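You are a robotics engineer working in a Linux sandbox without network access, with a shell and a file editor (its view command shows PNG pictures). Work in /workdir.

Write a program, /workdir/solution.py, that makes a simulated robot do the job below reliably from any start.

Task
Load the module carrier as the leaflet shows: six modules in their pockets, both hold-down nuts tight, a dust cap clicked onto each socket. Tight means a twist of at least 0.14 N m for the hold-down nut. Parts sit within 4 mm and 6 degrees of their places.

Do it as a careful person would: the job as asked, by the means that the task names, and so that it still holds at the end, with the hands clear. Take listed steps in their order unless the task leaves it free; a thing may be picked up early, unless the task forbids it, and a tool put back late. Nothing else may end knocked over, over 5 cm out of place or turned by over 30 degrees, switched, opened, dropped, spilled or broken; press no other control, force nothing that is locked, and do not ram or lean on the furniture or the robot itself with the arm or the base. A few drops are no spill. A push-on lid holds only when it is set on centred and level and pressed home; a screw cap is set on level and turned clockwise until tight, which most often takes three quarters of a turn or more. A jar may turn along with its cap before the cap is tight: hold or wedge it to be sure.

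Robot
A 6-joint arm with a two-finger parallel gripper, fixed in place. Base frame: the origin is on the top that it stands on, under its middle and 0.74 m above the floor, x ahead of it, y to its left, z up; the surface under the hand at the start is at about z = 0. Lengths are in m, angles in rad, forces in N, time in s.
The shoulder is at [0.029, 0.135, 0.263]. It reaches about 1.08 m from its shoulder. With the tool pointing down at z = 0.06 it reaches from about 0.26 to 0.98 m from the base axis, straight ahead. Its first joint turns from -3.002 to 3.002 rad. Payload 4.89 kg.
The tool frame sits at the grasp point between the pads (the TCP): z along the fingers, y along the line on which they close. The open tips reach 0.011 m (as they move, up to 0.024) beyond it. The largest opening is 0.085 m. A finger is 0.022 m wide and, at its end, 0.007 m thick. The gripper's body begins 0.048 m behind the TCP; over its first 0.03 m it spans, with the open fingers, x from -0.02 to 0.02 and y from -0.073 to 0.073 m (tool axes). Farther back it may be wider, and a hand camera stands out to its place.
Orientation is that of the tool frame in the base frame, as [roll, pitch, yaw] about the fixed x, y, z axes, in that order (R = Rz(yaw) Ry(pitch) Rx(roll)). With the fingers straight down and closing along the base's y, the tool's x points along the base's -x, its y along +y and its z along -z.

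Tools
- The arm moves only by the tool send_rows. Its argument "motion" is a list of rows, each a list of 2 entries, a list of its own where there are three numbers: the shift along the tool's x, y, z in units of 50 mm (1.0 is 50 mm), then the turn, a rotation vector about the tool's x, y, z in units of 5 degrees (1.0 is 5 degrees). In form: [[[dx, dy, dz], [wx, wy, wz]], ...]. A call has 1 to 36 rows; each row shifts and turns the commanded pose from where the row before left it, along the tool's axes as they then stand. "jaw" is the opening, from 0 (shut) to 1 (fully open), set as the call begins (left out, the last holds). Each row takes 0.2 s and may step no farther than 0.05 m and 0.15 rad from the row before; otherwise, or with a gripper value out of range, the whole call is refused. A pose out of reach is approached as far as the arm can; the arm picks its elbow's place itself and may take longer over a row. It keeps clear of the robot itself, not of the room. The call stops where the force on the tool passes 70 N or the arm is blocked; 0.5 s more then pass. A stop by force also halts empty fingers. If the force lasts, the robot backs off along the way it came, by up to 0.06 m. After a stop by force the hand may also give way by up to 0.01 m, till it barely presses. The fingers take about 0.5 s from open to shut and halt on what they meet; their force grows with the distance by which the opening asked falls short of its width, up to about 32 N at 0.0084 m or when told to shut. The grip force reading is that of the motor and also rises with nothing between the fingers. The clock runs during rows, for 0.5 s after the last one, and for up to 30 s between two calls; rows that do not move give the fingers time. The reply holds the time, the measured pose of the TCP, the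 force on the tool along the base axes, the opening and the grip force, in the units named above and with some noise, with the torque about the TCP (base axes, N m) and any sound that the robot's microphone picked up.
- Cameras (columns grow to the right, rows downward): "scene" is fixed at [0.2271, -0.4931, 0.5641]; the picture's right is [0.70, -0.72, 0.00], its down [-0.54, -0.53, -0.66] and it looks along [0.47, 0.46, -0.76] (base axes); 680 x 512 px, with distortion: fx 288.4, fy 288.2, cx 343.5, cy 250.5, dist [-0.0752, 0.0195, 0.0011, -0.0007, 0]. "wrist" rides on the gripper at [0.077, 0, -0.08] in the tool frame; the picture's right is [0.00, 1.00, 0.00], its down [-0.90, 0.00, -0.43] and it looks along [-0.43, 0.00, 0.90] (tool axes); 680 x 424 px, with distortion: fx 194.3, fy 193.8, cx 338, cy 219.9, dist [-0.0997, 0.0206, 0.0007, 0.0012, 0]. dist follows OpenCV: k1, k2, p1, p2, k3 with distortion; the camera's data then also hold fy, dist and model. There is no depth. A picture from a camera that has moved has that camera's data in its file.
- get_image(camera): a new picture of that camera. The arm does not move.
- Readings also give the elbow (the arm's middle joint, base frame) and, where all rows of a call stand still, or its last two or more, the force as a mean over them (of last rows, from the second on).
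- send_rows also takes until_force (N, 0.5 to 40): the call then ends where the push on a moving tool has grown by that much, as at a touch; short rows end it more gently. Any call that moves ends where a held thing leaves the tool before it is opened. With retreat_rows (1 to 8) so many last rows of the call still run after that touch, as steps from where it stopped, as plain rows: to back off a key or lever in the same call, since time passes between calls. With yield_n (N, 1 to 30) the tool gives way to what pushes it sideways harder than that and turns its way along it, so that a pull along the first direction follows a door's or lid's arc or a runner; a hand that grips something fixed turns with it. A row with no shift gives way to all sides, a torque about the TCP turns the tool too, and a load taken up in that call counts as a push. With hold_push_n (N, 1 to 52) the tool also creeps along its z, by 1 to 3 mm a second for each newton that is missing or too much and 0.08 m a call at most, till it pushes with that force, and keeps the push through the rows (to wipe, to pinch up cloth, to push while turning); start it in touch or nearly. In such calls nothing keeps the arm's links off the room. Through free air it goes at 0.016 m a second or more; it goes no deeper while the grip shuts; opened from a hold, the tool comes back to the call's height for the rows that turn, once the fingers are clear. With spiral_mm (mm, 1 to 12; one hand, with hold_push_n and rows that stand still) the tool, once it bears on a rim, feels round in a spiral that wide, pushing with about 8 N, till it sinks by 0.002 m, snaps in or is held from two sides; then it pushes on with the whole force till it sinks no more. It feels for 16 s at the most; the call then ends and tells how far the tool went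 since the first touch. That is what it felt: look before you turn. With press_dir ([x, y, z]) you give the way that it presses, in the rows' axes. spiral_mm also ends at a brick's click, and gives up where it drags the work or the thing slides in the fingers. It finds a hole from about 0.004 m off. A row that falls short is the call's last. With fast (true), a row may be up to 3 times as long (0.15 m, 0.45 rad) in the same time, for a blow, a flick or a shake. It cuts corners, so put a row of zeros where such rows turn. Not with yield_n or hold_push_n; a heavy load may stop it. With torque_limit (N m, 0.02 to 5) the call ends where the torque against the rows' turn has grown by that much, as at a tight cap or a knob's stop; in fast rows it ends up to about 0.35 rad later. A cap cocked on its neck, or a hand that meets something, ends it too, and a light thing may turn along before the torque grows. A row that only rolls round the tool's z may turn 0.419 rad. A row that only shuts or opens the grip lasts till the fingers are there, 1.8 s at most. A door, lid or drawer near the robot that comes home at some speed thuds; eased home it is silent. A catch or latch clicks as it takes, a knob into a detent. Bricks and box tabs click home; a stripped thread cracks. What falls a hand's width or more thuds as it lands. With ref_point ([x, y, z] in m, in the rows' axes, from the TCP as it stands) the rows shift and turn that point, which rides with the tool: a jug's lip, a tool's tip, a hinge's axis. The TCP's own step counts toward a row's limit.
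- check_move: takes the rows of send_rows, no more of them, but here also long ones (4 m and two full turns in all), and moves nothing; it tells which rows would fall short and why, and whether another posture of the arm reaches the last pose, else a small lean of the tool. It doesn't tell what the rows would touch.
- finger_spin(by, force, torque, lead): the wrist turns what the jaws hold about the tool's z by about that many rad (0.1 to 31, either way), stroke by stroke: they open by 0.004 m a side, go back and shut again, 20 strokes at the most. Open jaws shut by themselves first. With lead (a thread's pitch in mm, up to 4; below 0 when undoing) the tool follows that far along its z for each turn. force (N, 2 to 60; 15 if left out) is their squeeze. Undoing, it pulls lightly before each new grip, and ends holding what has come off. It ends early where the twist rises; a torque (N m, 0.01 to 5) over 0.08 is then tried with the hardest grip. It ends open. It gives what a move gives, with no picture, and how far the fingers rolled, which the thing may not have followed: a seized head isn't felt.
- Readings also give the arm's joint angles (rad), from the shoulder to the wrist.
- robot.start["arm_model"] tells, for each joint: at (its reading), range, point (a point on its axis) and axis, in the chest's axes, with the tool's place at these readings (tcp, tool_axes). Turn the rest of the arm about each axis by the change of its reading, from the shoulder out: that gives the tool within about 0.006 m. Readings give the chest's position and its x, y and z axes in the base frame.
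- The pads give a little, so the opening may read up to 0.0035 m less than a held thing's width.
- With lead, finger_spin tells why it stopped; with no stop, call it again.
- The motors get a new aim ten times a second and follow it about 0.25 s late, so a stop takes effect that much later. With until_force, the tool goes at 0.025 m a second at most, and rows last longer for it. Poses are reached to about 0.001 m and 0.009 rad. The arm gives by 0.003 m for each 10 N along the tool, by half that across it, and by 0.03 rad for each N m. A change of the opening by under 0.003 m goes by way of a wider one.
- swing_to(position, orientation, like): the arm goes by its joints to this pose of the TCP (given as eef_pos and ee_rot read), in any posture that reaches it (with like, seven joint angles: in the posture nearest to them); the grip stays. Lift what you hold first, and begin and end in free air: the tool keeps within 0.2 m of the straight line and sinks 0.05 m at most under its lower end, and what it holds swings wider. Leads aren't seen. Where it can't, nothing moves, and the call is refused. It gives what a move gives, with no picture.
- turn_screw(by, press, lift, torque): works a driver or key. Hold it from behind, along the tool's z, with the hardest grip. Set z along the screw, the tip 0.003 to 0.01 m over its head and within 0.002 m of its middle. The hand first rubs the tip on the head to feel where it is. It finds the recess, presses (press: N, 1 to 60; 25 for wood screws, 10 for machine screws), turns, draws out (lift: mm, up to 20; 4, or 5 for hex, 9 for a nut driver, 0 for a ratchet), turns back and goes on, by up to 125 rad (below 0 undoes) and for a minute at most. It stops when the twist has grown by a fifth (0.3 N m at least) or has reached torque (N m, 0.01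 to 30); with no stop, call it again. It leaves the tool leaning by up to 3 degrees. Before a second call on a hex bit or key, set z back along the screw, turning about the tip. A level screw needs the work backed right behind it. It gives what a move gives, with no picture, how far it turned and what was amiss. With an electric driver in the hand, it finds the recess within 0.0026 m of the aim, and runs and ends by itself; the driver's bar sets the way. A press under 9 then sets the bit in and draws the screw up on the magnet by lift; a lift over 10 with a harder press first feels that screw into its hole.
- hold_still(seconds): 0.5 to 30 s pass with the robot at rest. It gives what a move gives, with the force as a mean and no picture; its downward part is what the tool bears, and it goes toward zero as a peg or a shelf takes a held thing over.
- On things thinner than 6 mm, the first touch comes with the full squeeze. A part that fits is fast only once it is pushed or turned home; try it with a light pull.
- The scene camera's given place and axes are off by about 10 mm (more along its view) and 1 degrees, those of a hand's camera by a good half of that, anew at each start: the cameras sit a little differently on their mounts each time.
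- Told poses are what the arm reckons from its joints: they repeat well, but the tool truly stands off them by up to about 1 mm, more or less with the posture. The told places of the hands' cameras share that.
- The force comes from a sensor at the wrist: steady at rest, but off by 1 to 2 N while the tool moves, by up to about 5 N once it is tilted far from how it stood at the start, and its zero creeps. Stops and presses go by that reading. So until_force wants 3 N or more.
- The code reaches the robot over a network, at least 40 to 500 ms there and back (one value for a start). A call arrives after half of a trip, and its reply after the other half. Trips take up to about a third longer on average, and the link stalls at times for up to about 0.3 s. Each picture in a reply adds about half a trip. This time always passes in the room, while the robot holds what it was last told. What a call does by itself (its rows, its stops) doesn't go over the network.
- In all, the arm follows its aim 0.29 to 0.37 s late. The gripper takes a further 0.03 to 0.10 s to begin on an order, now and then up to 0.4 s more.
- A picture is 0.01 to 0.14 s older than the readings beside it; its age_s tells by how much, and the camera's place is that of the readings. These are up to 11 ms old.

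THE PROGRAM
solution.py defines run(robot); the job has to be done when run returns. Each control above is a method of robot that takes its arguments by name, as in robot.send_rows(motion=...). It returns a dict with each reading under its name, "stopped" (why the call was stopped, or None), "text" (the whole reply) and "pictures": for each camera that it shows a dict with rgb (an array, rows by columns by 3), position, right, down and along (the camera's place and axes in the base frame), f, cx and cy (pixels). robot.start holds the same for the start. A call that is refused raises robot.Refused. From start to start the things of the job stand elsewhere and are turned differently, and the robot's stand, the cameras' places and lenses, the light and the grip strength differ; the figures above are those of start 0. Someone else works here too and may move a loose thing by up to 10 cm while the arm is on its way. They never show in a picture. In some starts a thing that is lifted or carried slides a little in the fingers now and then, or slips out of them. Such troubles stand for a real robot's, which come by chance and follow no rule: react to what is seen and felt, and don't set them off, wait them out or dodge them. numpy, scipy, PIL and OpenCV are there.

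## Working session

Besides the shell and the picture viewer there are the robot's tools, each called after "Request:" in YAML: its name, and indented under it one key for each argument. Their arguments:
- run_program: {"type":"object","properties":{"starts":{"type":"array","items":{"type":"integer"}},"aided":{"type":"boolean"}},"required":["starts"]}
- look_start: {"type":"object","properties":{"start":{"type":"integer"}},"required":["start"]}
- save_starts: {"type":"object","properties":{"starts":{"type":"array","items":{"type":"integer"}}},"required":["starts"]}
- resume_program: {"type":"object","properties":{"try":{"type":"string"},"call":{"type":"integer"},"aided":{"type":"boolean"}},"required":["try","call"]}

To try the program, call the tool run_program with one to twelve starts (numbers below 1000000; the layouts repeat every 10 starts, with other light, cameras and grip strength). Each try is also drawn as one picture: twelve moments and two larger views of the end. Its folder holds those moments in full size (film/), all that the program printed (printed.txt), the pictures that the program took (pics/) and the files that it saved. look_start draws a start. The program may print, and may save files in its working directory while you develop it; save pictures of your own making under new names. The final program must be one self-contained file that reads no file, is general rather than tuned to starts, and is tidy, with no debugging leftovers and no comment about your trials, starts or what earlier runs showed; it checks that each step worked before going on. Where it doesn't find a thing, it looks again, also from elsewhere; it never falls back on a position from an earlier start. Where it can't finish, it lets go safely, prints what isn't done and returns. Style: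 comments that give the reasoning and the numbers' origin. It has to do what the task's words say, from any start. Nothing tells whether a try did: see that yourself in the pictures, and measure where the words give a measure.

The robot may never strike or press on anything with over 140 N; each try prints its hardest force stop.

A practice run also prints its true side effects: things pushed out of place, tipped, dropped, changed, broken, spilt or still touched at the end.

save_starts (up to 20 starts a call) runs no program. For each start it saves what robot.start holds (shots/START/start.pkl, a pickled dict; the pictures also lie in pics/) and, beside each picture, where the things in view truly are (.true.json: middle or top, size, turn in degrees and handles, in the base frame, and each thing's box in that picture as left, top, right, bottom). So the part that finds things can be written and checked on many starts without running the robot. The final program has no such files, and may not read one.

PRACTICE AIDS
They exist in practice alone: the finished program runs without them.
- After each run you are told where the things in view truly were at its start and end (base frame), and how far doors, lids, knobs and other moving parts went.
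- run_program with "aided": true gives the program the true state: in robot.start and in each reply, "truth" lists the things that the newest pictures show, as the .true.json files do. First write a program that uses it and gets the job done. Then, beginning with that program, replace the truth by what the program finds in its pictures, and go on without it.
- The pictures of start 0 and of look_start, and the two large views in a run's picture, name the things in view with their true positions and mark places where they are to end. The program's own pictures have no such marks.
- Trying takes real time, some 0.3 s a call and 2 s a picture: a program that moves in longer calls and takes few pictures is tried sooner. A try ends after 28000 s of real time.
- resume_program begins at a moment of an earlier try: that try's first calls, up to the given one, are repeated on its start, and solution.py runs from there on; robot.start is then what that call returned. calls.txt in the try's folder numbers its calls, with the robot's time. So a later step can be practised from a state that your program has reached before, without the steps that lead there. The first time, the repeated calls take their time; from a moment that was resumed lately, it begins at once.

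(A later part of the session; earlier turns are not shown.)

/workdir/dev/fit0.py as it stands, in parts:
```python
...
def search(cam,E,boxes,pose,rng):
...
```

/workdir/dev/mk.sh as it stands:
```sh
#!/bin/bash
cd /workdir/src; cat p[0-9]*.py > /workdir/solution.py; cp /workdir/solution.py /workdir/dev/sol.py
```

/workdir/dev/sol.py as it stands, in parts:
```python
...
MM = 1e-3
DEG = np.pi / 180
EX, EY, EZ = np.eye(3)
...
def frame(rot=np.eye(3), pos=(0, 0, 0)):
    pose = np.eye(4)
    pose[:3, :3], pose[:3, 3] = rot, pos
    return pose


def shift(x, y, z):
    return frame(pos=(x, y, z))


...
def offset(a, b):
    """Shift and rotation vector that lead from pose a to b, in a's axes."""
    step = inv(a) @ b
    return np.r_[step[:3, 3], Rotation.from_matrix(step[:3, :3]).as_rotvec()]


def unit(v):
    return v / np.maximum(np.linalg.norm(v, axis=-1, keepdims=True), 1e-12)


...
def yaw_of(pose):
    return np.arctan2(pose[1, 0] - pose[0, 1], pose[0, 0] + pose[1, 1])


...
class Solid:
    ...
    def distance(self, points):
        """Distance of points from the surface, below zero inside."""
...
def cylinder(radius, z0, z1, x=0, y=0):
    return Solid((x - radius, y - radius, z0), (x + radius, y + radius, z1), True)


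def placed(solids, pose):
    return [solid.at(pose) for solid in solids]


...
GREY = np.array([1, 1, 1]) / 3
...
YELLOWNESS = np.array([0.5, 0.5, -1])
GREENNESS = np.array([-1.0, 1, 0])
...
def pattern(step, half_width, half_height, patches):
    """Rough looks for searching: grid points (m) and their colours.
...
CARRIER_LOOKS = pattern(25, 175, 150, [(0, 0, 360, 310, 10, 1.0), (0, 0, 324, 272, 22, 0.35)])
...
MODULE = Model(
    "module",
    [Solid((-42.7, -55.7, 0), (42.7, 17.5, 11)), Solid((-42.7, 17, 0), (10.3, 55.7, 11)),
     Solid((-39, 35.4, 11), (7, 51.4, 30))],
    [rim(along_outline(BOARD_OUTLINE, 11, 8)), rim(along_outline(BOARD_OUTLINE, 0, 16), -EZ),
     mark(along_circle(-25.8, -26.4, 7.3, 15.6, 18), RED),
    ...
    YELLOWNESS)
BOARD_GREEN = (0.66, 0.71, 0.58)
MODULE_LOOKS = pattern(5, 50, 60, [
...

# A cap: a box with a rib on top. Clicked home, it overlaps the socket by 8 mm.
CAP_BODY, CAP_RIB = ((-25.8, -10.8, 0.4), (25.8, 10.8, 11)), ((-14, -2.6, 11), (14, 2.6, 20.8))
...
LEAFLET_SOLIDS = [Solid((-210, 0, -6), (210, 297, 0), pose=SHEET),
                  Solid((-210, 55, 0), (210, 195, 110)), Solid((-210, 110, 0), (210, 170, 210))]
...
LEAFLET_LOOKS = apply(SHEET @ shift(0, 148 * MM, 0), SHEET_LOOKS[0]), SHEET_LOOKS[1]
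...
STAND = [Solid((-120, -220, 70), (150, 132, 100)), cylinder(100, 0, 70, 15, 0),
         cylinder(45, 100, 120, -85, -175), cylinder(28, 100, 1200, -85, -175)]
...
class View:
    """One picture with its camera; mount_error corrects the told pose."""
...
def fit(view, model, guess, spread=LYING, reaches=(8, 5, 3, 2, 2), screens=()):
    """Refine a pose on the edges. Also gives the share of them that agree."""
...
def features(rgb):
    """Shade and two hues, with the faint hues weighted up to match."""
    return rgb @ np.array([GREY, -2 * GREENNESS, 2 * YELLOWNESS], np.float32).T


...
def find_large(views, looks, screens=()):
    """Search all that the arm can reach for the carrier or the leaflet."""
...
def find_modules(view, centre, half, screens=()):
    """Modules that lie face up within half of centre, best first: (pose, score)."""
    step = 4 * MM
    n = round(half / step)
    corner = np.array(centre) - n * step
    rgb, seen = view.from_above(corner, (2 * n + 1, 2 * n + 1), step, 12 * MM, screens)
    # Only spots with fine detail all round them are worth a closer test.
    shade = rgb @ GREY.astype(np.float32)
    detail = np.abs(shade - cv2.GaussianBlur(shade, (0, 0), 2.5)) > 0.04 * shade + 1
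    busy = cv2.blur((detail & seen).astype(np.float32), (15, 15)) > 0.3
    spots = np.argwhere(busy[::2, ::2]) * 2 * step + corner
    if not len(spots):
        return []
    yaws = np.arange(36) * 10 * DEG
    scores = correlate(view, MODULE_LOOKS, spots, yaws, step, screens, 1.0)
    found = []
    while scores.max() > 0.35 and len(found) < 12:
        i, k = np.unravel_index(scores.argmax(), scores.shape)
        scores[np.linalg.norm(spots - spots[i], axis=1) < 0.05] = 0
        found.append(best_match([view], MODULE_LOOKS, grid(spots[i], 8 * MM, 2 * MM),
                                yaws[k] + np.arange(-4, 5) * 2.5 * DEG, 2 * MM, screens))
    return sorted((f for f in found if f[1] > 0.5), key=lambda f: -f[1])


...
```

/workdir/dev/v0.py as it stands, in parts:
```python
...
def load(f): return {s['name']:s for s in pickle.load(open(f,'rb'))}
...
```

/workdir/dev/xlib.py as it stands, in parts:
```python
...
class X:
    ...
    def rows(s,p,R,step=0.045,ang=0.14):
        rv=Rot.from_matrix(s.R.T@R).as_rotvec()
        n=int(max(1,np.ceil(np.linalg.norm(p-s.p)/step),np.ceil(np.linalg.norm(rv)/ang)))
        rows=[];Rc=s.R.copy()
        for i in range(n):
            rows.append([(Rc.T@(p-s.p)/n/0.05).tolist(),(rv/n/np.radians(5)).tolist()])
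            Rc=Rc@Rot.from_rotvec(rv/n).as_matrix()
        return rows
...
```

```bash
cd /workdir; python3 - <<'E'
import re
p='src/p2_models.py'; s=open(p).read()
a=s.index('BOARD_GREEN ='); b=s.index('# A cap:')
s=s[:a]+'''BOARD_GREEN = (0.81, 0.85, 0.73)
MODULE_LOOKS = pattern(4, 48, 60, [
    (30, 42, 40, 40, 13, 0.93), (0, -19, 86, 74, 13, BOARD_GREEN),
    (-16, 30, 54, 26, 13, BOARD_GREEN), (-26, -26, 18, 18, 13, (0.45, 0.38, 0.3)),
    (-26, -26, 11, 11, 13, (0.62, 0.4, 0.25)), (26, 2, 10, 10, 13, (0.72, 0.95, 0.79)),
    (-12, 11.5, 22, 16, 13, 0.42), (0.5, -22, 8, 8, 13, 0.42), (28, -36, 16, 20, 13, 0.92),
    (-16, 43, 46, 16, 24, 0.32)])

'''+s[b:]
open(p,'w').write(s)
p='src/p3_vision.py'; s=open(p).read()
s=s.replace("np.array([GREY, -2 * GREENNESS, 2 * YELLOWNESS], np.float32).T","np.array([GREY, 6 * GREENNESS, 5 * YELLOWNESS], np.float32).T")
s=s.replace("while scores.max() > 0.35","while scores.max() > 0.42").replace("if f[1] > 0.5), key","if f[1] > 0.45), key")
open(p,'w').write(s)
E
dev/mk.sh; cd dev; cat > t3.py <<'E'
import os; os.environ['OMP_NUM_THREADS']='1'
from sol import *
import pickle, json, time, sys
np.set_printoptions(precision=3,suppress=True,linewidth=200)
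for i in map(int,sys.argv[1:]):
    s=pickle.load(open(f'../shots/{i}/start.pkl','rb'))
    T=[a for j in (i,i%10,i%10+10) for c in ('scene','wrist') for a in json.load(open(f'../shots/{j}/pics/000_{c}.true.json'))['things']]
    def err(name,pose,per):
        c=[a for a in T if name in a['name'] and (name=='carrier' or 'carrier' not in a['name'])]
        if not c: return f'({pose[0,3]:.2f},{pose[1,3]:.2f},{yaw_of(pose)/DEG:.0f})'
        a=min(c,key=lambda a:np.linalg.norm(pose[:2,3]-a['centre'][:2]))
        return '%d/%d'%(np.linalg.norm(pose[:2,3]-a['centre'][:2])*1e3,abs((yaw_of(pose)/DEG-a['yaw']+per/2)%per-per/2))
    V=[View(s['pictures']['scene']),View(s['pictures']['wrist'],s['opening'])]
    t=time.time(); L,sl=find_large(V,LEAFLET_LOOKS); t1=time.time()-t
    scr=placed(LEAFLET_SOLIDS,L)
    C,sc=find_large(V,CARRIER_LOOKS,scr); 
    print(i,'leaf',err('leaflet',L@shift(0,.0965,0),360),'%.2f'%sl,'car',err('carrier',C,180),'%.2f'%sc,'t %.1f'%t1)
    for v in V:
        t=time.time()
        m=find_modules(v,(0.45,-0.1),0.85,scr); t1=time.time()-t
        print('    M',' '.join(err('module',p,360)+':%.2f:%.2f'%(s,fit(v,MODULE,p,reaches=(4,3,2,2),screens=scr)[1]) for p,s in m),'t %.1f'%(t1))
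E
(python3 t3.py 0 1 2 3 4 5 6 7 8 9 > /tmp/a.txt & python3 t3.py 10 11 12 13 14 15 16 17 18 19 > /tmp/b.txt; wait); cat /tmp/a.txt /tmp/b.txt
```

```text
0 leaf 30/0 0.54 car 15/1 0.82 t 5.6
    M 24/2:0.71:0.80 17/0:0.70:0.84 12/3:0.67:0.69 33/1:0.65:0.59 14/0:0.61:0.81 26/1:0.60:0.73 70/83:0.46:0.19 t 2.0
    M 5/1:0.70:0.69 3/3:0.70:0.67 5/0:0.63:0.71 61/115:0.46:0.15 6/3:0.45:0.82 t 1.3
1 leaf (0.76,0.13,-47) 0.50 car 2/1 0.85 t 5.4
    M 9/1:0.67:0.61 5/0:0.67:0.79 4/3:0.64:0.87 2/3:0.62:0.96 5/1:0.60:0.83 4/0:0.60:0.88 52/84:0.48:0.18 73/156:0.47:0.21 t 2.5
    M 10/3:0.73:0.65 9/4:0.69:0.71 11/3:0.67:0.79 14/3:0.63:0.75 t 1.6
2 leaf (0.43,0.38,50) 0.36 car 12/1 0.84 t 5.3
    M 19/1:0.74:0.84 10/0:0.65:0.78 9/1:0.64:0.84 22/1:0.57:0.79 60/155:0.48:0.21 6/0:0.47:0.74 57/86:0.46:0.24 38/93:0.45:0.21 t 2.9
    M 11/0:0.71:0.66 12/0:0.69:0.68 11/1:0.69:0.57 59/155:0.50:0.07 53/83:0.48:0.18 t 1.6
3 leaf 10/0 0.33 car 7/1 1.02 t 5.1
    M 3/0:0.71:0.81 11/0:0.70:0.84 3/0:0.69:0.84 17/1:0.65:0.82 10/0:0.60:0.77 t 2.2
    M 7/0:0.75:0.84 8/3:0.71:0.89 5/0:0.69:0.92 13/0:0.65:0.78 11/1:0.56:0.69 7/0:0.53:0.73 80/172:0.45:0.26 t 1.7
4 leaf 14/0 0.57 car 5/1 0.88 t 5.1
    M 5/0:0.66:0.77 15/2:0.66:0.62 12/5:0.59:0.55 26/4:0.57:0.66 33/1:0.55:0.55 75/125:0.48:0.12 70/130:0.46:0.20 t 2.5
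    M 6/0:0.75:0.70 3/2:0.60:0.78 4/2:0.59:0.79 t 1.4
5 leaf 12/1 0.54 car 10/0 0.93 t 5.2
    M 21/1:0.75:0.72 22/0:0.75:0.75 16/1:0.74:0.87 20/3:0.74:0.80 23/1:0.67:0.76 12/4:0.57:0.98 63/81:0.48:0.32 35/91:0.47:0.31 26/85:0.45:0.30 t 1.7
    M 7/3:0.70:0.61 7/0:0.70:0.63 4/1:0.68:0.69 11/1:0.65:0.70 21/1:0.59:0.49 56/135:0.46:0.17 t 1.6
6 leaf (0.87,0.05,-134) 0.54 car 18/2 0.80 t 5.1
    M 9/0:0.76:0.90 12/1:0.74:0.77 11/0:0.74:0.80 12/1:0.69:0.80 4/0:0.62:0.90 20/1:0.59:0.75 75/135:0.46:0.20 t 2.4
    M 4/0:0.74:0.72 10/1:0.69:0.70 13/1:0.48:0.72 t 1.2
7 leaf (0.61,-0.30,-89) 0.50 car 7/0 0.89 t 5.2
    M 19/0:0.74:0.75 26/1:0.68:0.72 23/3:0.63:0.66 17/0:0.61:0.63 15/0:0.58:0.79 50/84:0.46:0.22 17/4:0.45:0.78 t 2.1
    M 3/1:0.76:0.62 4/0:0.74:0.65 3/0:0.69:0.61 10/1:0.64:0.60 7/0:0.56:0.69 44/68:0.50:0.11 63/135:0.47:0.13 55/104:0.47:0.18 48/83:0.47:0.18 t 1.7
8 leaf 7/2 0.50 car 8/0 0.97 t 4.9
    M 13/2:0.73:0.74 10/0:0.67:0.81 27/1:0.66:0.71 21/2:0.65:0.78 22/3:0.63:0.75 36/0:0.57:0.72 t 2.3
    M 10/2:0.74:0.79 12/1:0.73:0.77 11/1:0.71:0.77 18/2:0.60:0.60 12/3:0.59:0.68 62/149:0.46:0.18 55/96:0.45:0.16 t 1.6
9 leaf 8/0 0.46 car 10/3 0.68 t 5.1
    M 3/3:0.73:0.91 4/1:0.71:0.89 15/1:0.64:0.82 19/1:0.64:0.85 17/0:0.64:0.76 14/1:0.62:0.78 t 1.7
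    M 12/1:0.70:0.46 9/1:0.68:0.55 5/1:0.63:0.63 55/83:0.46:0.28 t 1.5
10 leaf 29/1 0.46 car 10/1 0.82 t 5.4
    M 25/2:0.70:0.84 25/0:0.68:0.85 31/1:0.66:0.65 27/2:0.66:0.76 24/0:0.64:0.82 29/1:0.60:0.71 48/164:0.49:0.17 43/93:0.45:0.19 t 2.4
    M 10/2:0.74:0.93 9/1:0.72:0.92 13/0:0.63:0.78 12/0:0.63:0.91 11/4:0.52:0.88 4/24:0.48:0.24 t 1.5
11 leaf (0.75,0.14,-45) 0.53 car 16/0 0.90 t 5.4
    M 21/1:0.66:0.71 14/1:0.63:0.85 12/3:0.62:0.90 12/1:0.60:0.89 24/1:0.54:0.71 16/0:0.49:0.83 78/141:0.46:0.19 t 2.1
    M 10/3:0.72:0.87 3/4:0.71:0.68 8/3:0.67:0.81 7/3:0.62:0.76 1/1:0.57:0.66 t 1.6
12 leaf (0.75,0.04,-44) 0.52 car 23/0 0.86 t 5.1
    M 17/0:0.74:0.93 26/2:0.68:0.72 21/1:0.62:0.75 21/1:0.62:0.73 39/1:0.61:0.72 49/86:0.49:0.17 34/3:0.49:0.62 92/150:0.46:0.24 t 2.4
    M 18/0:0.69:0.68 15/1:0.63:0.77 14/4:0.58:0.70 55/158:0.50:0.18 29/1:0.49:0.70 41/95:0.48:0.23 55/86:0.48:0.20 19/88:0.45:0.23 t 1.7
13 leaf 8/0 0.48 car 6/1 0.78 t 5.2
    M 4/0:0.71:0.90 4/1:0.69:0.96 6/3:0.69:0.88 3/0:0.58:0.79 4/3:0.58:0.81 4/4:0.55:0.89 t 1.7
    M  t 0.9
14 leaf 1/2 0.58 car 5/0 0.96 t 5.1
    M 9/0:0.73:0.75 17/1:0.72:0.78 3/2:0.69:0.79 6/0:0.67:0.67 65/150:0.47:0.24 9/2:0.47:0.70 63/110:0.46:0.25 t 1.9
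    M 8/2:0.67:0.58 5/4:0.53:0.53 t 1.1
15 leaf 3/1 0.53 car 3/1 0.98 t 5.1
    M 15/1:0.73:0.57 10/1:0.72:0.70 12/0:0.72:0.62 11/3:0.71:0.69 15/3:0.60:0.60 8/4:0.53:0.58 65/88:0.47:0.24 55/86:0.47:0.11 57/91:0.47:0.16 78/135:0.46:0.14 t 1.7
    M 3/1:0.76:0.66 9/1:0.65:0.73 8/1:0.65:0.63 17/0:0.62:0.50 13/1:0.59:0.61 53/89:0.47:0.18 t 1.6
16 leaf (0.92,0.01,-135) 0.47 car 23/0 0.70 t 5.1
    M 24/1:0.73:0.66 27/2:0.70:0.61 45/2:0.69:0.54 27/1:0.51:0.60 32/87:0.47:0.19 t 2.5
    M 4/1:0.67:0.84 4/1:0.62:0.77 7/2:0.54:0.81 2/2:0.48:0.90 48/88:0.46:0.19 t 1.8
17 leaf (0.58,-0.30,-89) 0.53 car 10/2 0.85 t 5.4
    M 20/0:0.75:0.75 23/1:0.69:0.77 24/0:0.64:0.78 8/2:0.60:0.94 20/0:0.57:0.67 32/85:0.51:0.25 t 2.4
    M 2/1:0.76:0.61 12/2:0.70:0.61 3/0:0.69:0.51 20/1:0.67:0.57 21/0:0.64:0.58 44/70:0.52:0.13 55/104:0.47:0.21 65/163:0.46:0.16 t 1.8
18 leaf 40/5 0.43 car 13/0 0.87 t 5.2
    M 36/2:0.73:0.70 21/1:0.61:0.72 45/2:0.59:0.68 21/2:0.56:0.74 23/0:0.56:0.81 22/0:0.55:0.71 t 2.1
    M 9/3:0.72:0.90 9/1:0.68:0.88 7/0:0.61:0.85 6/0:0.57:0.93 51/88:0.45:0.21 t 1.6
19 leaf 5/0 0.53 car 13/1 0.63 t 5.1
    M 17/1:0.67:0.85 7/1:0.67:0.97 21/0:0.64:0.79 8/0:0.63:0.87 14/1:0.63:0.85 17/0:0.62:0.82 31/75:0.47:0.15 t 2.4
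    M 8/1:0.72:0.61 6/1:0.70:0.67 4/1:0.64:0.72 53/86:0.45:0.30 t 1.5
```

```bash
cd /workdir; cat > src/p4_arm.py <<'E'
# --------------------------------------------------------------------- arm

# Link lengths, from the arm_model that the robot tells.
SHOULDER = np.array([0.06, 0, 0.263])
UPPER_ARM, FOREARM, WRIST_SIDE, WRIST_LINK, HAND_LENGTH = 0.425, 0.392, 0.134, 0.1, 0.242
FULL_OPENING = 0.085
STILL = [[0, 0, 0], [0, 0, 0]]


def stance(pose):
    """A tool pose as (first joint, radius, height, wrist pitch, swing, roll).

    Straight lines in these terms sweep round the base and never take the
    last joint through its dead zone.
    """
    x, _, z, tcp = pose[:3].T
    wrist = tcp - HAND_LENGTH * z - SHOULDER
    first = np.arctan2(wrist[1], wrist[0]) - np.arcsin(min(WRIST_SIDE / np.hypot(*wrist[:2]), 1))
    out = np.array([np.cos(first), np.sin(first), 0])
    side = np.cross(EZ, out)
    link = unit(np.cross(z, side))
    return np.array([first, (tcp - SHOULDER) @ out, tcp[2], np.arctan2(-link[2], link @ out),
                     np.arccos(z @ side), np.arctan2(-x @ np.cross(z, link), -x @ link)])


class Postures:
    """The arm at a list of stances: tool poses, joint angles and link balls."""

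    def __init__(self, stances):
        first, radius, height, pitch, swing, roll = np.array(stances).T[..., None]
        out = np.cos(first) * EX + np.sin(first) * EY
        side = np.cross(EZ, out)
        link = out * np.cos(pitch) - EZ * np.sin(pitch)
        z = np.cross(side, link) * np.sin(swing) + side * np.cos(swing)
        x = -link * np.cos(roll) - np.cross(z, link) * np.sin(roll)
        tcp = (SHOULDER * (1, 1, 0) + out * radius + EZ * height
               + side * (WRIST_SIDE + HAND_LENGTH * np.cos(swing)))
        self.tools = np.tile(np.eye(4), (len(tcp), 1, 1))
        self.tools[:, :3] = np.stack([x, np.cross(z, x), z, tcp], -1)

        wrist = tcp - HAND_LENGTH * z
        end = wrist - WRIST_LINK * link - WRIST_SIDE * side
        ahead, up = ((end - SHOULDER) * out).sum(1, keepdims=True), end[:, 2:] - SHOULDER[2]
        bend = np.arccos(np.clip((ahead ** 2 + up ** 2 - UPPER_ARM ** 2 - FOREARM ** 2)
                                 / (2 * UPPER_ARM * FOREARM), -1, 1))
        lean = np.arctan2(ahead, up) - np.arctan2(FOREARM * np.sin(bend),
                                                  UPPER_ARM + FOREARM * np.cos(bend))
        elbow = SHOULDER + UPPER_ARM * (out * np.sin(lean) + EZ * np.cos(lean))
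        self.joints = np.hstack([first, lean, bend, lean + bend - pitch, swing, roll])

        def tube(a, b, radius, count):
            return [np.c_[a + (b - a) * s, np.full(len(tcp), radius)]
                    for s in np.linspace(0, 1, count)]

        self.inner = np.stack(tube(SHOULDER + 0 * side, SHOULDER + 0.14 * side, 0.062, 3)
                              + tube(SHOULDER + 0.138 * side, elbow + 0.138 * side, 0.058, 8), 1)
        self.fore = np.stack(tube(elbow, elbow, 0.062, 1) + tube(elbow, end, 0.042, 9), 1)
        self.outer = np.stack(tube(end, end + WRIST_SIDE * side, 0.045, 3)
                              + tube(wrist - 0.015 * z, wrist + 0.1 * z, 0.045, 3), 1)

E
dev/mk.sh; cat > dev/e6.py <<'E'
import pickle
def rows_of(a,poses):
    out=[]
    for b in poses:
        o=offset(a,b); out.append([(o[:3]/0.05).tolist(),(o[3:]/(5*DEG)).tolist()]); a=b
    return out
def run(robot):
    r=robot.start
    A=frame(Rotation.from_euler('xyz',r['ee_rot']).as_matrix(),r['eef_pos'])
    a=stance(A); print(a,Postures([a]).joints,r['joint angles'])
    rng=np.random.default_rng(0); out=[]
    while len(out)<700:
        k=len(out)
        if k<300: c=np.array([rng.uniform(-1.9,0.9),rng.uniform(0.0,0.32),rng.uniform(0.03,0.2),rng.uniform(-0.3,1.3),np.pi/2+rng.normal(0,0.35),rng.uniform(-3,3)])
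        elif k<600: c=np.array([rng.uniform(-1.9,0.9),rng.uniform(0.25,1.05),rng.uniform(0.03,0.3),rng.uniform(-1.2,1.0),np.pi/2+rng.normal(0,0.35),rng.uniform(-3,3)])
        else: c=np.array([rng.uniform(-0.5,1.9),rng.uniform(0.15,0.4),rng.uniform(0.1,0.4),rng.uniform(-0.3,.3),np.pi/2+rng.normal(0,0.15),rng.uniform(-3,3)])
        J=Postures([c]).joints[0]
        if not (0.06<J[2]<2.85 and -1.1<J[3]): continue
        m=np.array([c[0],0.55,0.3,0,np.pi/2,c[5]])
        S=np.r_[np.linspace(a,m,11)[1:],np.linspace(m,c,27)[1:]]
        try: q=robot.check_move(motion=rows_of(A,Postures(S).tools))
        except robot.Refused as e: print('refused',e); continue
        out.append((S,q))
    pickle.dump(out,open('checks.pkl','wb'))
    print(out[0][1],out[1][1],out[2][1])
E
cat dev/sol.py dev/e6.py > solution.py
```

```text
(no output)
```

Request:
run_program:
  starts: [9]

```text
start 9: the program ran to its end; ended at 201 s after 700 calls; force stops 0; side effects: none; picture: runs/007_start9/film.png
truly, at the start (base frame, m): module carrier middle [0.307, -0.341, 0.02], turned -87.0 degrees; tested control module middle [0.208, -0.08, 0.015], turned -114.0 degrees; tested control module middle [0.197, 0.068, 0.015], turned 65.0 degrees; tested control module middle [0.389, -0.109, 0.015], turned -94.0 degrees; tested control module middle [0.459, 0.054, 0.015], turned 124.0 degrees; tested control module middle [0.291, -0.693, 0.015], turned -2.0 degrees; tested control module middle [0.534, -0.664, 0.015], turned 149.0 degrees; dust cap middle [0.407, -0.56, 0.011], turned 93.0 degrees; dust cap middle [0.028, -0.656, 0.011], turned 97.0 degrees; dust cap middle [0.307, -0.892, 0.011], turned -57.0 degrees; dust cap middle [0.058, -0.782, 0.011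], turned 82.0 degrees; dust cap middle [0.148, -0.686, 0.011], turned -95.0 degrees; dust cap middle [0.185, -0.802, 0.011], turned -93.0 degrees; hold-down nut middle [0.097, -0.455, 0.011], turned 141.0 degrees; hold-down nut middle [0.197, -0.572, 0.011], turned 114.0 degrees; leaflet middle [0.569, -0.287, 0.133], turned -89.0 degrees
truly, at the end (base frame, m): module carrier middle [0.307, -0.341, 0.02], turned -87.0 degrees; tested control module middle [0.208, -0.08, 0.015], turned -114.0 degrees; tested control module middle [0.197, 0.068, 0.015], turned 65.0 degrees; tested control module middle [0.389, -0.109, 0.015], turned -94.0 degrees; tested control module middle [0.459, 0.054, 0.015], turned 124.0 degrees; tested control module middle [0.291, -0.693, 0.015], turned -2.0 degrees; tested control module middle [0.534, -0.664, 0.015], turned 149.0 degrees; dust cap middle [0.407, -0.56, 0.011], turned 93.0 degrees; dust cap middle [0.028, -0.656, 0.011], turned 97.0 degrees; dust cap middle [0.307, -0.892, 0.011], turned -57.0 degrees; dust cap middle [0.058, -0.782, 0.011], turned 82.0 degrees; dust cap middle [0.148, -0.686, 0.011], turned -95.0 degrees; dust cap middle [0.185, -0.802, 0.011], turned -93.0 degrees; hold-down nut middle [0.097, -0.455, 0.011], turned 141.0 degrees; hold-down nut middle [0.197, -0.572, 0.011], turned 114.0 degrees; leaflet middle [0.569, -0.287, 0.133], turned -89.0 degrees
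[-8.10256070e-01  4.25309179e-01  2.42200000e-01 -2.94941237e-04
  1.57107729e+00 -8.09663457e-01] [[-0.81025607 -0.02275181  2.1400393   2.11758244  1.57107729 -0.80966346]] [-0.81, -0.023, 0.0, 2.14, 2.117, 1.571, -0.81]
{'stopped': None, 'text': 'every row is in reach', 'every row is in reach': '', 'pictures': {}} {'stopped': None, 'text': "would fall short: row 26, 27, 28, 29, 30, 31, 32, 33, 34, 35, 36 (row 26: the arm would meet the robot's body; short by 0.004 m and 0.0 rad; no clear posture reaches the last pose from here; it does with the tool turned by [0.122, -0.506, -0.105] rad about the base axes)", 'would fall short': "row 26, 27, 28, 29, 30, 31, 32, 33, 34, 35, 36 (row 26: the arm would meet the robot's body; short by 0.004 m and 0.0 rad; no clear posture reaches the last pose from here; it does with the tool turned by [0.122, -0.506, -0.105] rad about the base axes)", 'pictures': {}} {'stopped': None, 'text': 'every row is in reach', 'every row is in reach': '', 'pictures': {}}
```

```bash
cd /workdir/dev; cat > t9.py <<'E'
from sol import *
import pickle,re,collections
np.set_printoptions(precision=3,suppress=True,linewidth=200)
D=pickle.load(open('../runs/007_start9/checks.pkl','rb'))
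why=collections.Counter()
HB=np.array([(0,s*w,z,r) for s in (1,-1) for w,z,r in ((46,4,8),(48,-14,12),(52,-34,20))]+[(0,0,-70,38),(0,0,-105,40),(85,0,-92,25),(50,0,-118,15),(-55,0,-115,25)])*MM
def gaps(S):
    P=Postures(S)
    hand=np.concatenate([np.einsum('nij,kj->nki',P.tools[:,:3,:3],HB[:,:3])+P.tools[:,None,:3,3],np.tile(HB[:,3:],(len(S),1,1))],-1)
    def bb(a,b): return (np.linalg.norm(a[:,:,None,:3]-b[:,None,:,:3],axis=-1)-a[:,:,None,3]-b[:,None,:,3])
    def bs(a,s): return s.distance(a[...,:3])-a[...,3]
    g={}
    base=cylinder(76,100,200,60,0)
    for n,a in (('fing',hand[:,:6]),('palm',hand[:,6:8]),('cam',hand[:,8:10]),('box',hand[:,10:]),('w1',P.outer[:,:1]),('w2',P.outer[:,1:])):
        g[n+'-inner']=bb(a,P.inner).min((1,2))
        if n[0]!='w': g[n+'-fore']=bb(a,P.fore).min((1,2))
        g[n+'-plate']=bs(a,STAND[0]).min(1); g[n+'-base']=bs(a,base).min(1); g[n+'-pole']=bs(a,STAND[3]).min(1)
    g['elbow-pole']=np.minimum(bs(P.fore,STAND[3]).min(1),bs(P.inner,STAND[3]).min(1))
    return g,P
ok=collections.defaultdict(list); rows=[]
for S,q in D:
    g,P=gaps(S); t=q['text']
    m=re.search(r'\(row (\d+): ([^;]*);',t)
    n=int(m[1])-1 if m else 36
    for k in g: 
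        if n>0: ok[k].append(g[k][:n].min())
    if m:
        why[m[2]]+=1
        k=sorted(g,key=lambda k:g[k][n])[:2]
        rows.append((m[2][:30],k[0],round(g[k[0]][n]*1e3),k[1],round(g[k[1]][n]*1e3),P.joints[n]))
print(why)
for k in ok: print(k,np.sort(ok[k])[[0,2,6]]*1e3)
rows.sort(key=lambda r:r[:3])
cnt=collections.defaultdict(list)
for r in rows: cnt[r[:2]].append(r[2])
for k in cnt: print(k,cnt[k])
for r in rows:
    if r[2]>25: print(r)
E
python3 t9.py
```

```text
Counter({"the arm would meet the robot's body": 142})
fing-inner [28.882 29.649 32.979]
fing-fore [63.48  77.866 95.867]
fing-plate [-4.673 -1.609  5.296]
fing-base [ 8.015 16.584 21.732]
fing-pole [16.712 42.754 95.248]
palm-inner [27.796 38.195 43.508]
palm-fore [48.968 55.566 59.735]
palm-plate [-11.397   8.868  34.661]
palm-base [46.762 59.087 67.957]
palm-pole [ 59.285  87.406 132.527]
cam-inner [10.211 14.016 16.602]
cam-fore [14.118 22.904 41.091]
cam-plate [-11.787   7.691  25.14 ]
cam-base [31.245 53.445 62.065]
cam-pole [ 47.627  80.624 106.735]
box-inner [14.906 22.153 40.956]
box-fore [24.123 27.999 45.285]
box-plate [ 9.961 31.032 55.559]
box-base [60.943 72.833 87.495]
box-pole [104.607 130.118 147.523]
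w1-inner [41.028 43.113 44.582]
w1-plate [31.929 44.368 55.024]
w1-base [31.686 39.332 49.251]
w1-pole [20.445 27.618 35.78 ]
w2-inner [24.606 30.986 35.518]
w2-plate [18.021 33.09  52.24 ]
w2-base [45.74  52.768 61.086]
w2-pole [87.379 92.915 95.504]
elbow-pole [-81.097 -78.081 -70.434]
("the arm would meet the robot's", 'box-fore') [7]
("the arm would meet the robot's", 'box-inner') [-6, 4, 7, 14, 22, 29, 31]
("the arm would meet the robot's", 'box-plate') [-5, 6]
("the arm would meet the robot's", 'cam-inner') [-5, -3, -3, 1, 2, 2, 5, 7, 8, 9, 9, 13, 16, 26, 27]
("the arm would meet the robot's", 'elbow-pole') [-70, -48, -45, -45, -43, -30, -13, -12, -12, -9, -8, -8, -4, -4, -2, -1, -1, 0, 0, 1, 2, 3, 3, 5, 6, 7, 8, 8, 9, 10, 11, 12, 13, 14, 14, 15, 18, 18, 19, 20, 20, 21, 22, 25, 27]
("the arm would meet the robot's", 'fing-base') [-10, -10, -5, 5]
("the arm would meet the robot's", 'fing-inner') [12, 14, 15, 16, 18, 19, 20, 21, 23, 26, 28, 31, 32]
("the arm would meet the robot's", 'fing-plate') [-16, -14, -10, -9, -8, -7, -6, -6, -5, -4, -3, -2, -1, 0, 0, 1, 1, 1, 2, 4, 5, 5, 9, 13, 14, 15, 15, 18, 25]
("the arm would meet the robot's", 'palm-plate') [-3]
("the arm would meet the robot's", 'w1-base') [21]
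("the arm would meet the robot's", 'w2-inner') [17, 18, 23, 23, 23, 24, 25, 25, 25, 25, 26, 26, 27, 28, 29, 29, 29, 31, 31, 31, 32, 35, 44]
("the arm would meet the robot's", 'w2-plate') [8]
("the arm would meet the robot's", 'box-inner', 29, 'fing-plate', 31, array([-1.053, -0.256,  2.792,  2.097,  1.517, -2.814]))
("the arm would meet the robot's", 'box-inner', 31, 'w2-inner', 37, array([ 0.156, -0.902,  2.775,  2.089,  1.661, -2.895]))
("the arm would meet the robot's", 'cam-inner', 26, 'fing-inner', 31, array([-0.789, -1.005,  2.709,  1.824,  1.596, -1.062]))
("the arm would meet the robot's", 'cam-inner', 27, 'w2-inner', 36, array([-0.32 , -0.945,  2.78 ,  1.991,  1.473, -1.032]))
("the arm would meet the robot's", 'elbow-pole', 27, 'fing-inner', 37, array([ 0.453, -0.863,  2.771,  1.944,  1.506, -1.588]))
("the arm would meet the robot's", 'fing-inner', 26, 'fing-base', 56, array([ 0.686, -0.192,  2.567,  1.655,  1.565,  1.296]))
("the arm would meet the robot's", 'fing-inner', 28, 'cam-inner', 29, array([-1.589, -0.824,  2.765,  1.866,  1.62 , -1.226]))
("the arm would meet the robot's", 'fing-inner', 31, 'cam-inner', 35, array([-1.672, -1.09 ,  2.753,  1.844,  1.368, -1.323]))
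("the arm would meet the robot's", 'fing-inner', 32, 'palm-inner', 47, array([-1.537, -0.788,  2.731,  1.743,  1.117, -2.358]))
("the arm would meet the robot's", 'w2-inner', 26, 'w1-inner', 33, array([ 0.551,  0.331,  2.806,  3.418,  1.334, -1.904]))
("the arm would meet the robot's", 'w2-inner', 26, 'w1-inner', 33, array([-1.286,  0.084,  2.807,  2.937,  1.521,  0.964]))
("the arm would meet the robot's", 'w2-inner', 27, 'elbow-pole', 28, array([ 0.533, -0.297,  2.805,  2.545,  1.799, -1.092]))
("the arm would meet the robot's", 'w2-inner', 28, 'w1-inner', 35, array([ 0.077, -0.434,  2.802,  2.533,  1.162,  2.132]))
("the arm would meet the robot's", 'w2-inner', 29, 'w1-inner', 37, array([-0.541, -0.931,  2.798,  2.015,  1.273,  1.735]))
("the arm would meet the robot's", 'w2-inner', 29, 'w1-inner', 36, array([-0.666, -0.66 ,  2.799,  2.403,  1.785,  2.864]))
("the arm would meet the robot's", 'w2-inner', 29, 'w1-inner', 36, array([ 0.764, -0.186,  2.799,  2.84 ,  1.475, -2.828]))
("the arm would meet the robot's", 'w2-inner', 31, 'w1-inner', 38, array([-0.061, -0.344,  2.793,  2.56 ,  1.384, -2.96 ]))
("the arm would meet the robot's", 'w2-inner', 31, 'w1-inner', 39, array([-0.985, -0.466,  2.792,  2.335,  1.914,  2.953]))
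("the arm would meet the robot's", 'w2-inner', 31, 'w1-inner', 38, array([-0.597, -0.268,  2.794,  2.831,  1.758, -2.421]))
("the arm would meet the robot's", 'w2-inner', 32, 'w1-inner', 39, array([-0.214,  0.123,  2.791,  2.513,  1.482,  2.972]))
("the arm would meet the robot's", 'w2-inner', 35, 'w1-inner', 43, array([-1.84 , -0.795,  2.782,  2.155,  1.55 , -2.011]))
("the arm would meet the robot's", 'w2-inner', 44, 'fing-inner', 45, array([-0.412, -0.165,  2.754,  1.644,  0.866,  0.964]))
```

```bash
cd /workdir/dev; python3 - <<'E'
from v0 import load
S=load('../runs/003_start10/shots.pkl')
for k in S:
    if 'jaw' in k: print(k,S[k]['tool']['opening'],S[k]['tool']['finger_force'])
E
cat e4.py | head -80; cat ../runs/005_start10/printed.txt | cut -c1-330 | tail -60
```

```text
jaw1.00 0.0851 0.1
jaw0.75 0.0639 0.0
jaw0.50 0.0421 0.0
jaw0.25 0.0212 0.1
jaw0.12 0.0099 0.0
jaw0.00 0.0 23.3
def run(robot):
    x=X(robot); D=np.radians
    car=(0.55317,-0.03558,D(-44.38)); mod=(0.35442,-0.17759,D(137.96))
    for name,turn,jaw,dx,z in [('A',0,0.45,0,0.040),('A2',0,0.45,0.010,0.040),('B',-90,0.75,0,0.0375)]:
        print('=====',name)
        g=fr(mod,[-0.016+dx,0.0434,z])
        x.go(g+[0,0,0.04],down(mod[2]+D(turn)),jaw=jaw,quiet=True); x.go(g,quiet=True); x.p,x.R=pose_of(x.last); x.go(g,down(mod[2]+D(turn)),quiet=True)
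        r=x.go(g,jaw=0,still=4,quiet=True); say(r); x.shot(name+'grip')
        r=x.go(g+[0,0,0.04],still=3,quiet=True); tr(x.shot(name+'0')['reply'],'control',g)
        r=robot.hold_still(seconds=3); say(r); tr(x.shot(name+'1')['reply'],'control',g)
        r=robot.hold_still(seconds=10); tr(x.shot(name+'2')['reply'],'control',g)
        x.go(g+[0.15,0,0.04],quiet=True,step=0.02);x.go(g+[0,0,0.04],quiet=True,step=0.02); tr(x.shot(name+'3')['reply'],'control',g)
        x.go(g+[0.15,0,0.04],quiet=True);x.go(g+[0,0,0.04],quiet=True); tr(x.shot(name+'4')['reply'],'control',g)
        x.go(g,step=0.005); tr(x.shot(name+'5')['reply'],'control',g)
        x.go(g,jaw=jaw,still=3,quiet=True); x.go(g+[0,0,0.04],quiet=True); tr(x.shot(name+'6')['reply'],'control',g)
    x.save()
===== A
   >> clock: 6.3 | eef_pos: [0.3372, -0.2206, 0.0403] | ee_rot: [3.138, 0.002, 2.405] | ft_force: [0.0, -0.1, 0.3] | mean force: [-0.13, 0.05, 0.96] | wrist_torque: [-0.05, 0.0, -0.01] | opening: 0.0161 | finger_force: 30.8
   truth tested control module [0.355, -0.177, 0.055] 138.0 0 [0.04, 0.07]
   >> clock: 11.6 | eef_pos: [0.3369, -0.2203, 0.0798] | ee_rot: [3.138, 0.002, 2.405] | ft_force: [0.0, -0.1, -0.8] | mean force: [0.07, 0.05, -0.82] | wrist_torque: [-0.02, 0.01, 0.0] | opening: 0.0161 | finger_force: 30.6
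   truth tested control module [0.355, -0.177, 0.055] 138.0 0 [0.04, 0.07]
   truth tested control module [0.355, -0.177, 0.055] 138.0 0 [0.04, 0.07]
   truth tested control module [0.355, -0.177, 0.054] 138.0 0 [0.039, 0.069]
   truth tested control module [0.355, -0.177, 0.055] 138.0 0 [0.04, 0.07]
go [ 0.3372 -0.2205  0.04  ] err mm [ 0.3 -0.1  0.5] deg [-0.21 -0.11  0.16] F [0.1, 0.3, -0.4] T [-0.09, 0.01, 0.0] op 0.0161 31.1 stop None pics [] t 32.8
   truth tested control module [0.355, -0.177, 0.015] 138.0 0 [0.0, 0.03]
   truth tested control module [0.355, -0.177, 0.015] 138.0 0 [0.0, 0.03]
===== A2
   >> clock: 40.6 | eef_pos: [0.3299, -0.2138, 0.04] | ee_rot: [3.14, -0.005, 2.405] | ft_force: [-0.1, 0.1, 0.6] | mean force: [-0.17, 0.26, 0.75] | wrist_torque: [0.05, -0.06, 0.03] | opening: 0.0161 | finger_force: 30.5
   truth tested control module [0.355, -0.177, 0.055] 138.0 0 [0.04, 0.07]
   >> clock: 45.9 | eef_pos: [0.3297, -0.2137, 0.0799] | ee_rot: [-3.138, -0.004, 2.405] | ft_force: [0.1, 0.3, -0.8] | mean force: [-0.03, 0.15, -0.92] | wrist_torque: [-0.07, 0.02, 0.02] | opening: 0.0161 | finger_force: 30.7
   truth tested control module [0.355, -0.177, 0.055] 138.0 0 [0.04, 0.07]
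   truth tested control module [0.355, -0.177, 0.055] 138.0 0 [0.04, 0.07]
   truth tested control module [0.355, -0.176, 0.054] 138.0 0 [0.039, 0.07]
   truth tested control module [0.355, -0.177, 0.048] 138.0 1 [0.032, 0.064]
go [ 0.3298 -0.2138  0.04  ] err mm [ 0.5 -0.1  6. ] deg [0.21 0.   0.16] F [-1.2, 2.1, 18.2] T [-0.07, 0.01, 0.02] op 0.0161 30.5 stop None pics [] t 67.0
   truth tested control module [0.356, -0.178, 0.015] 138.0 0 [0.0, 0.03]
   truth tested control module [0.35, -0.183, 0.015] 138.0 0 [0.0, 0.03]
===== B
   >> clock: 76.6 | eef_pos: [0.3375, -0.2206, 0.0369] | ee_rot: [3.14, -0.002, 0.836] | ft_force: [0.0, 0.0, 0.2] | mean force: [-0.07, 0.09, 0.8] | wrist_torque: [-0.04, -0.05, 0.01] | opening: 0.046 | finger_force: 30.0
   truth tested control module [0.35, -0.183, 0.055] 138.0 0 [0.04, 0.07]
   >> clock: 81.9 | eef_pos: [0.3372, -0.2204, 0.077] | ee_rot: [3.14, -0.002, 0.836] | ft_force: [0.3, 0.2, -1.0] | mean force: [0.14, 0.12, -0.93] | wrist_torque: [-0.05, 0.06, 0.02] | opening: 0.046 | finger_force: 30.9
   truth tested control module [0.35, -0.183, 0.055] 138.0 0 [0.04, 0.07]
   truth tested control module [0.35, -0.183, 0.055] 138.0 0 [0.04, 0.07]
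   truth tested control module [0.35, -0.182, 0.055] 138.0 0 [0.04, 0.07]
   truth tested control module [0.35, -0.182, 0.055] 138.0 0 [0.04, 0.07]
go [ 0.3372 -0.2205  0.0375] err mm [ 0.6  0.3 -0.2] deg [-0.09  0.11  0.06] F [0.2, 0.0, -0.3] T [-0.03, 0.01, 0.02] op 0.046 30.7 stop None pics [] t 102.9
   truth tested control module [0.35, -0.183, 0.015] 138.0 0 [0.0, 0.03]
   truth tested control module [0.35, -0.183, 0.015] 138.0 0 [0.0, 0.03]
```

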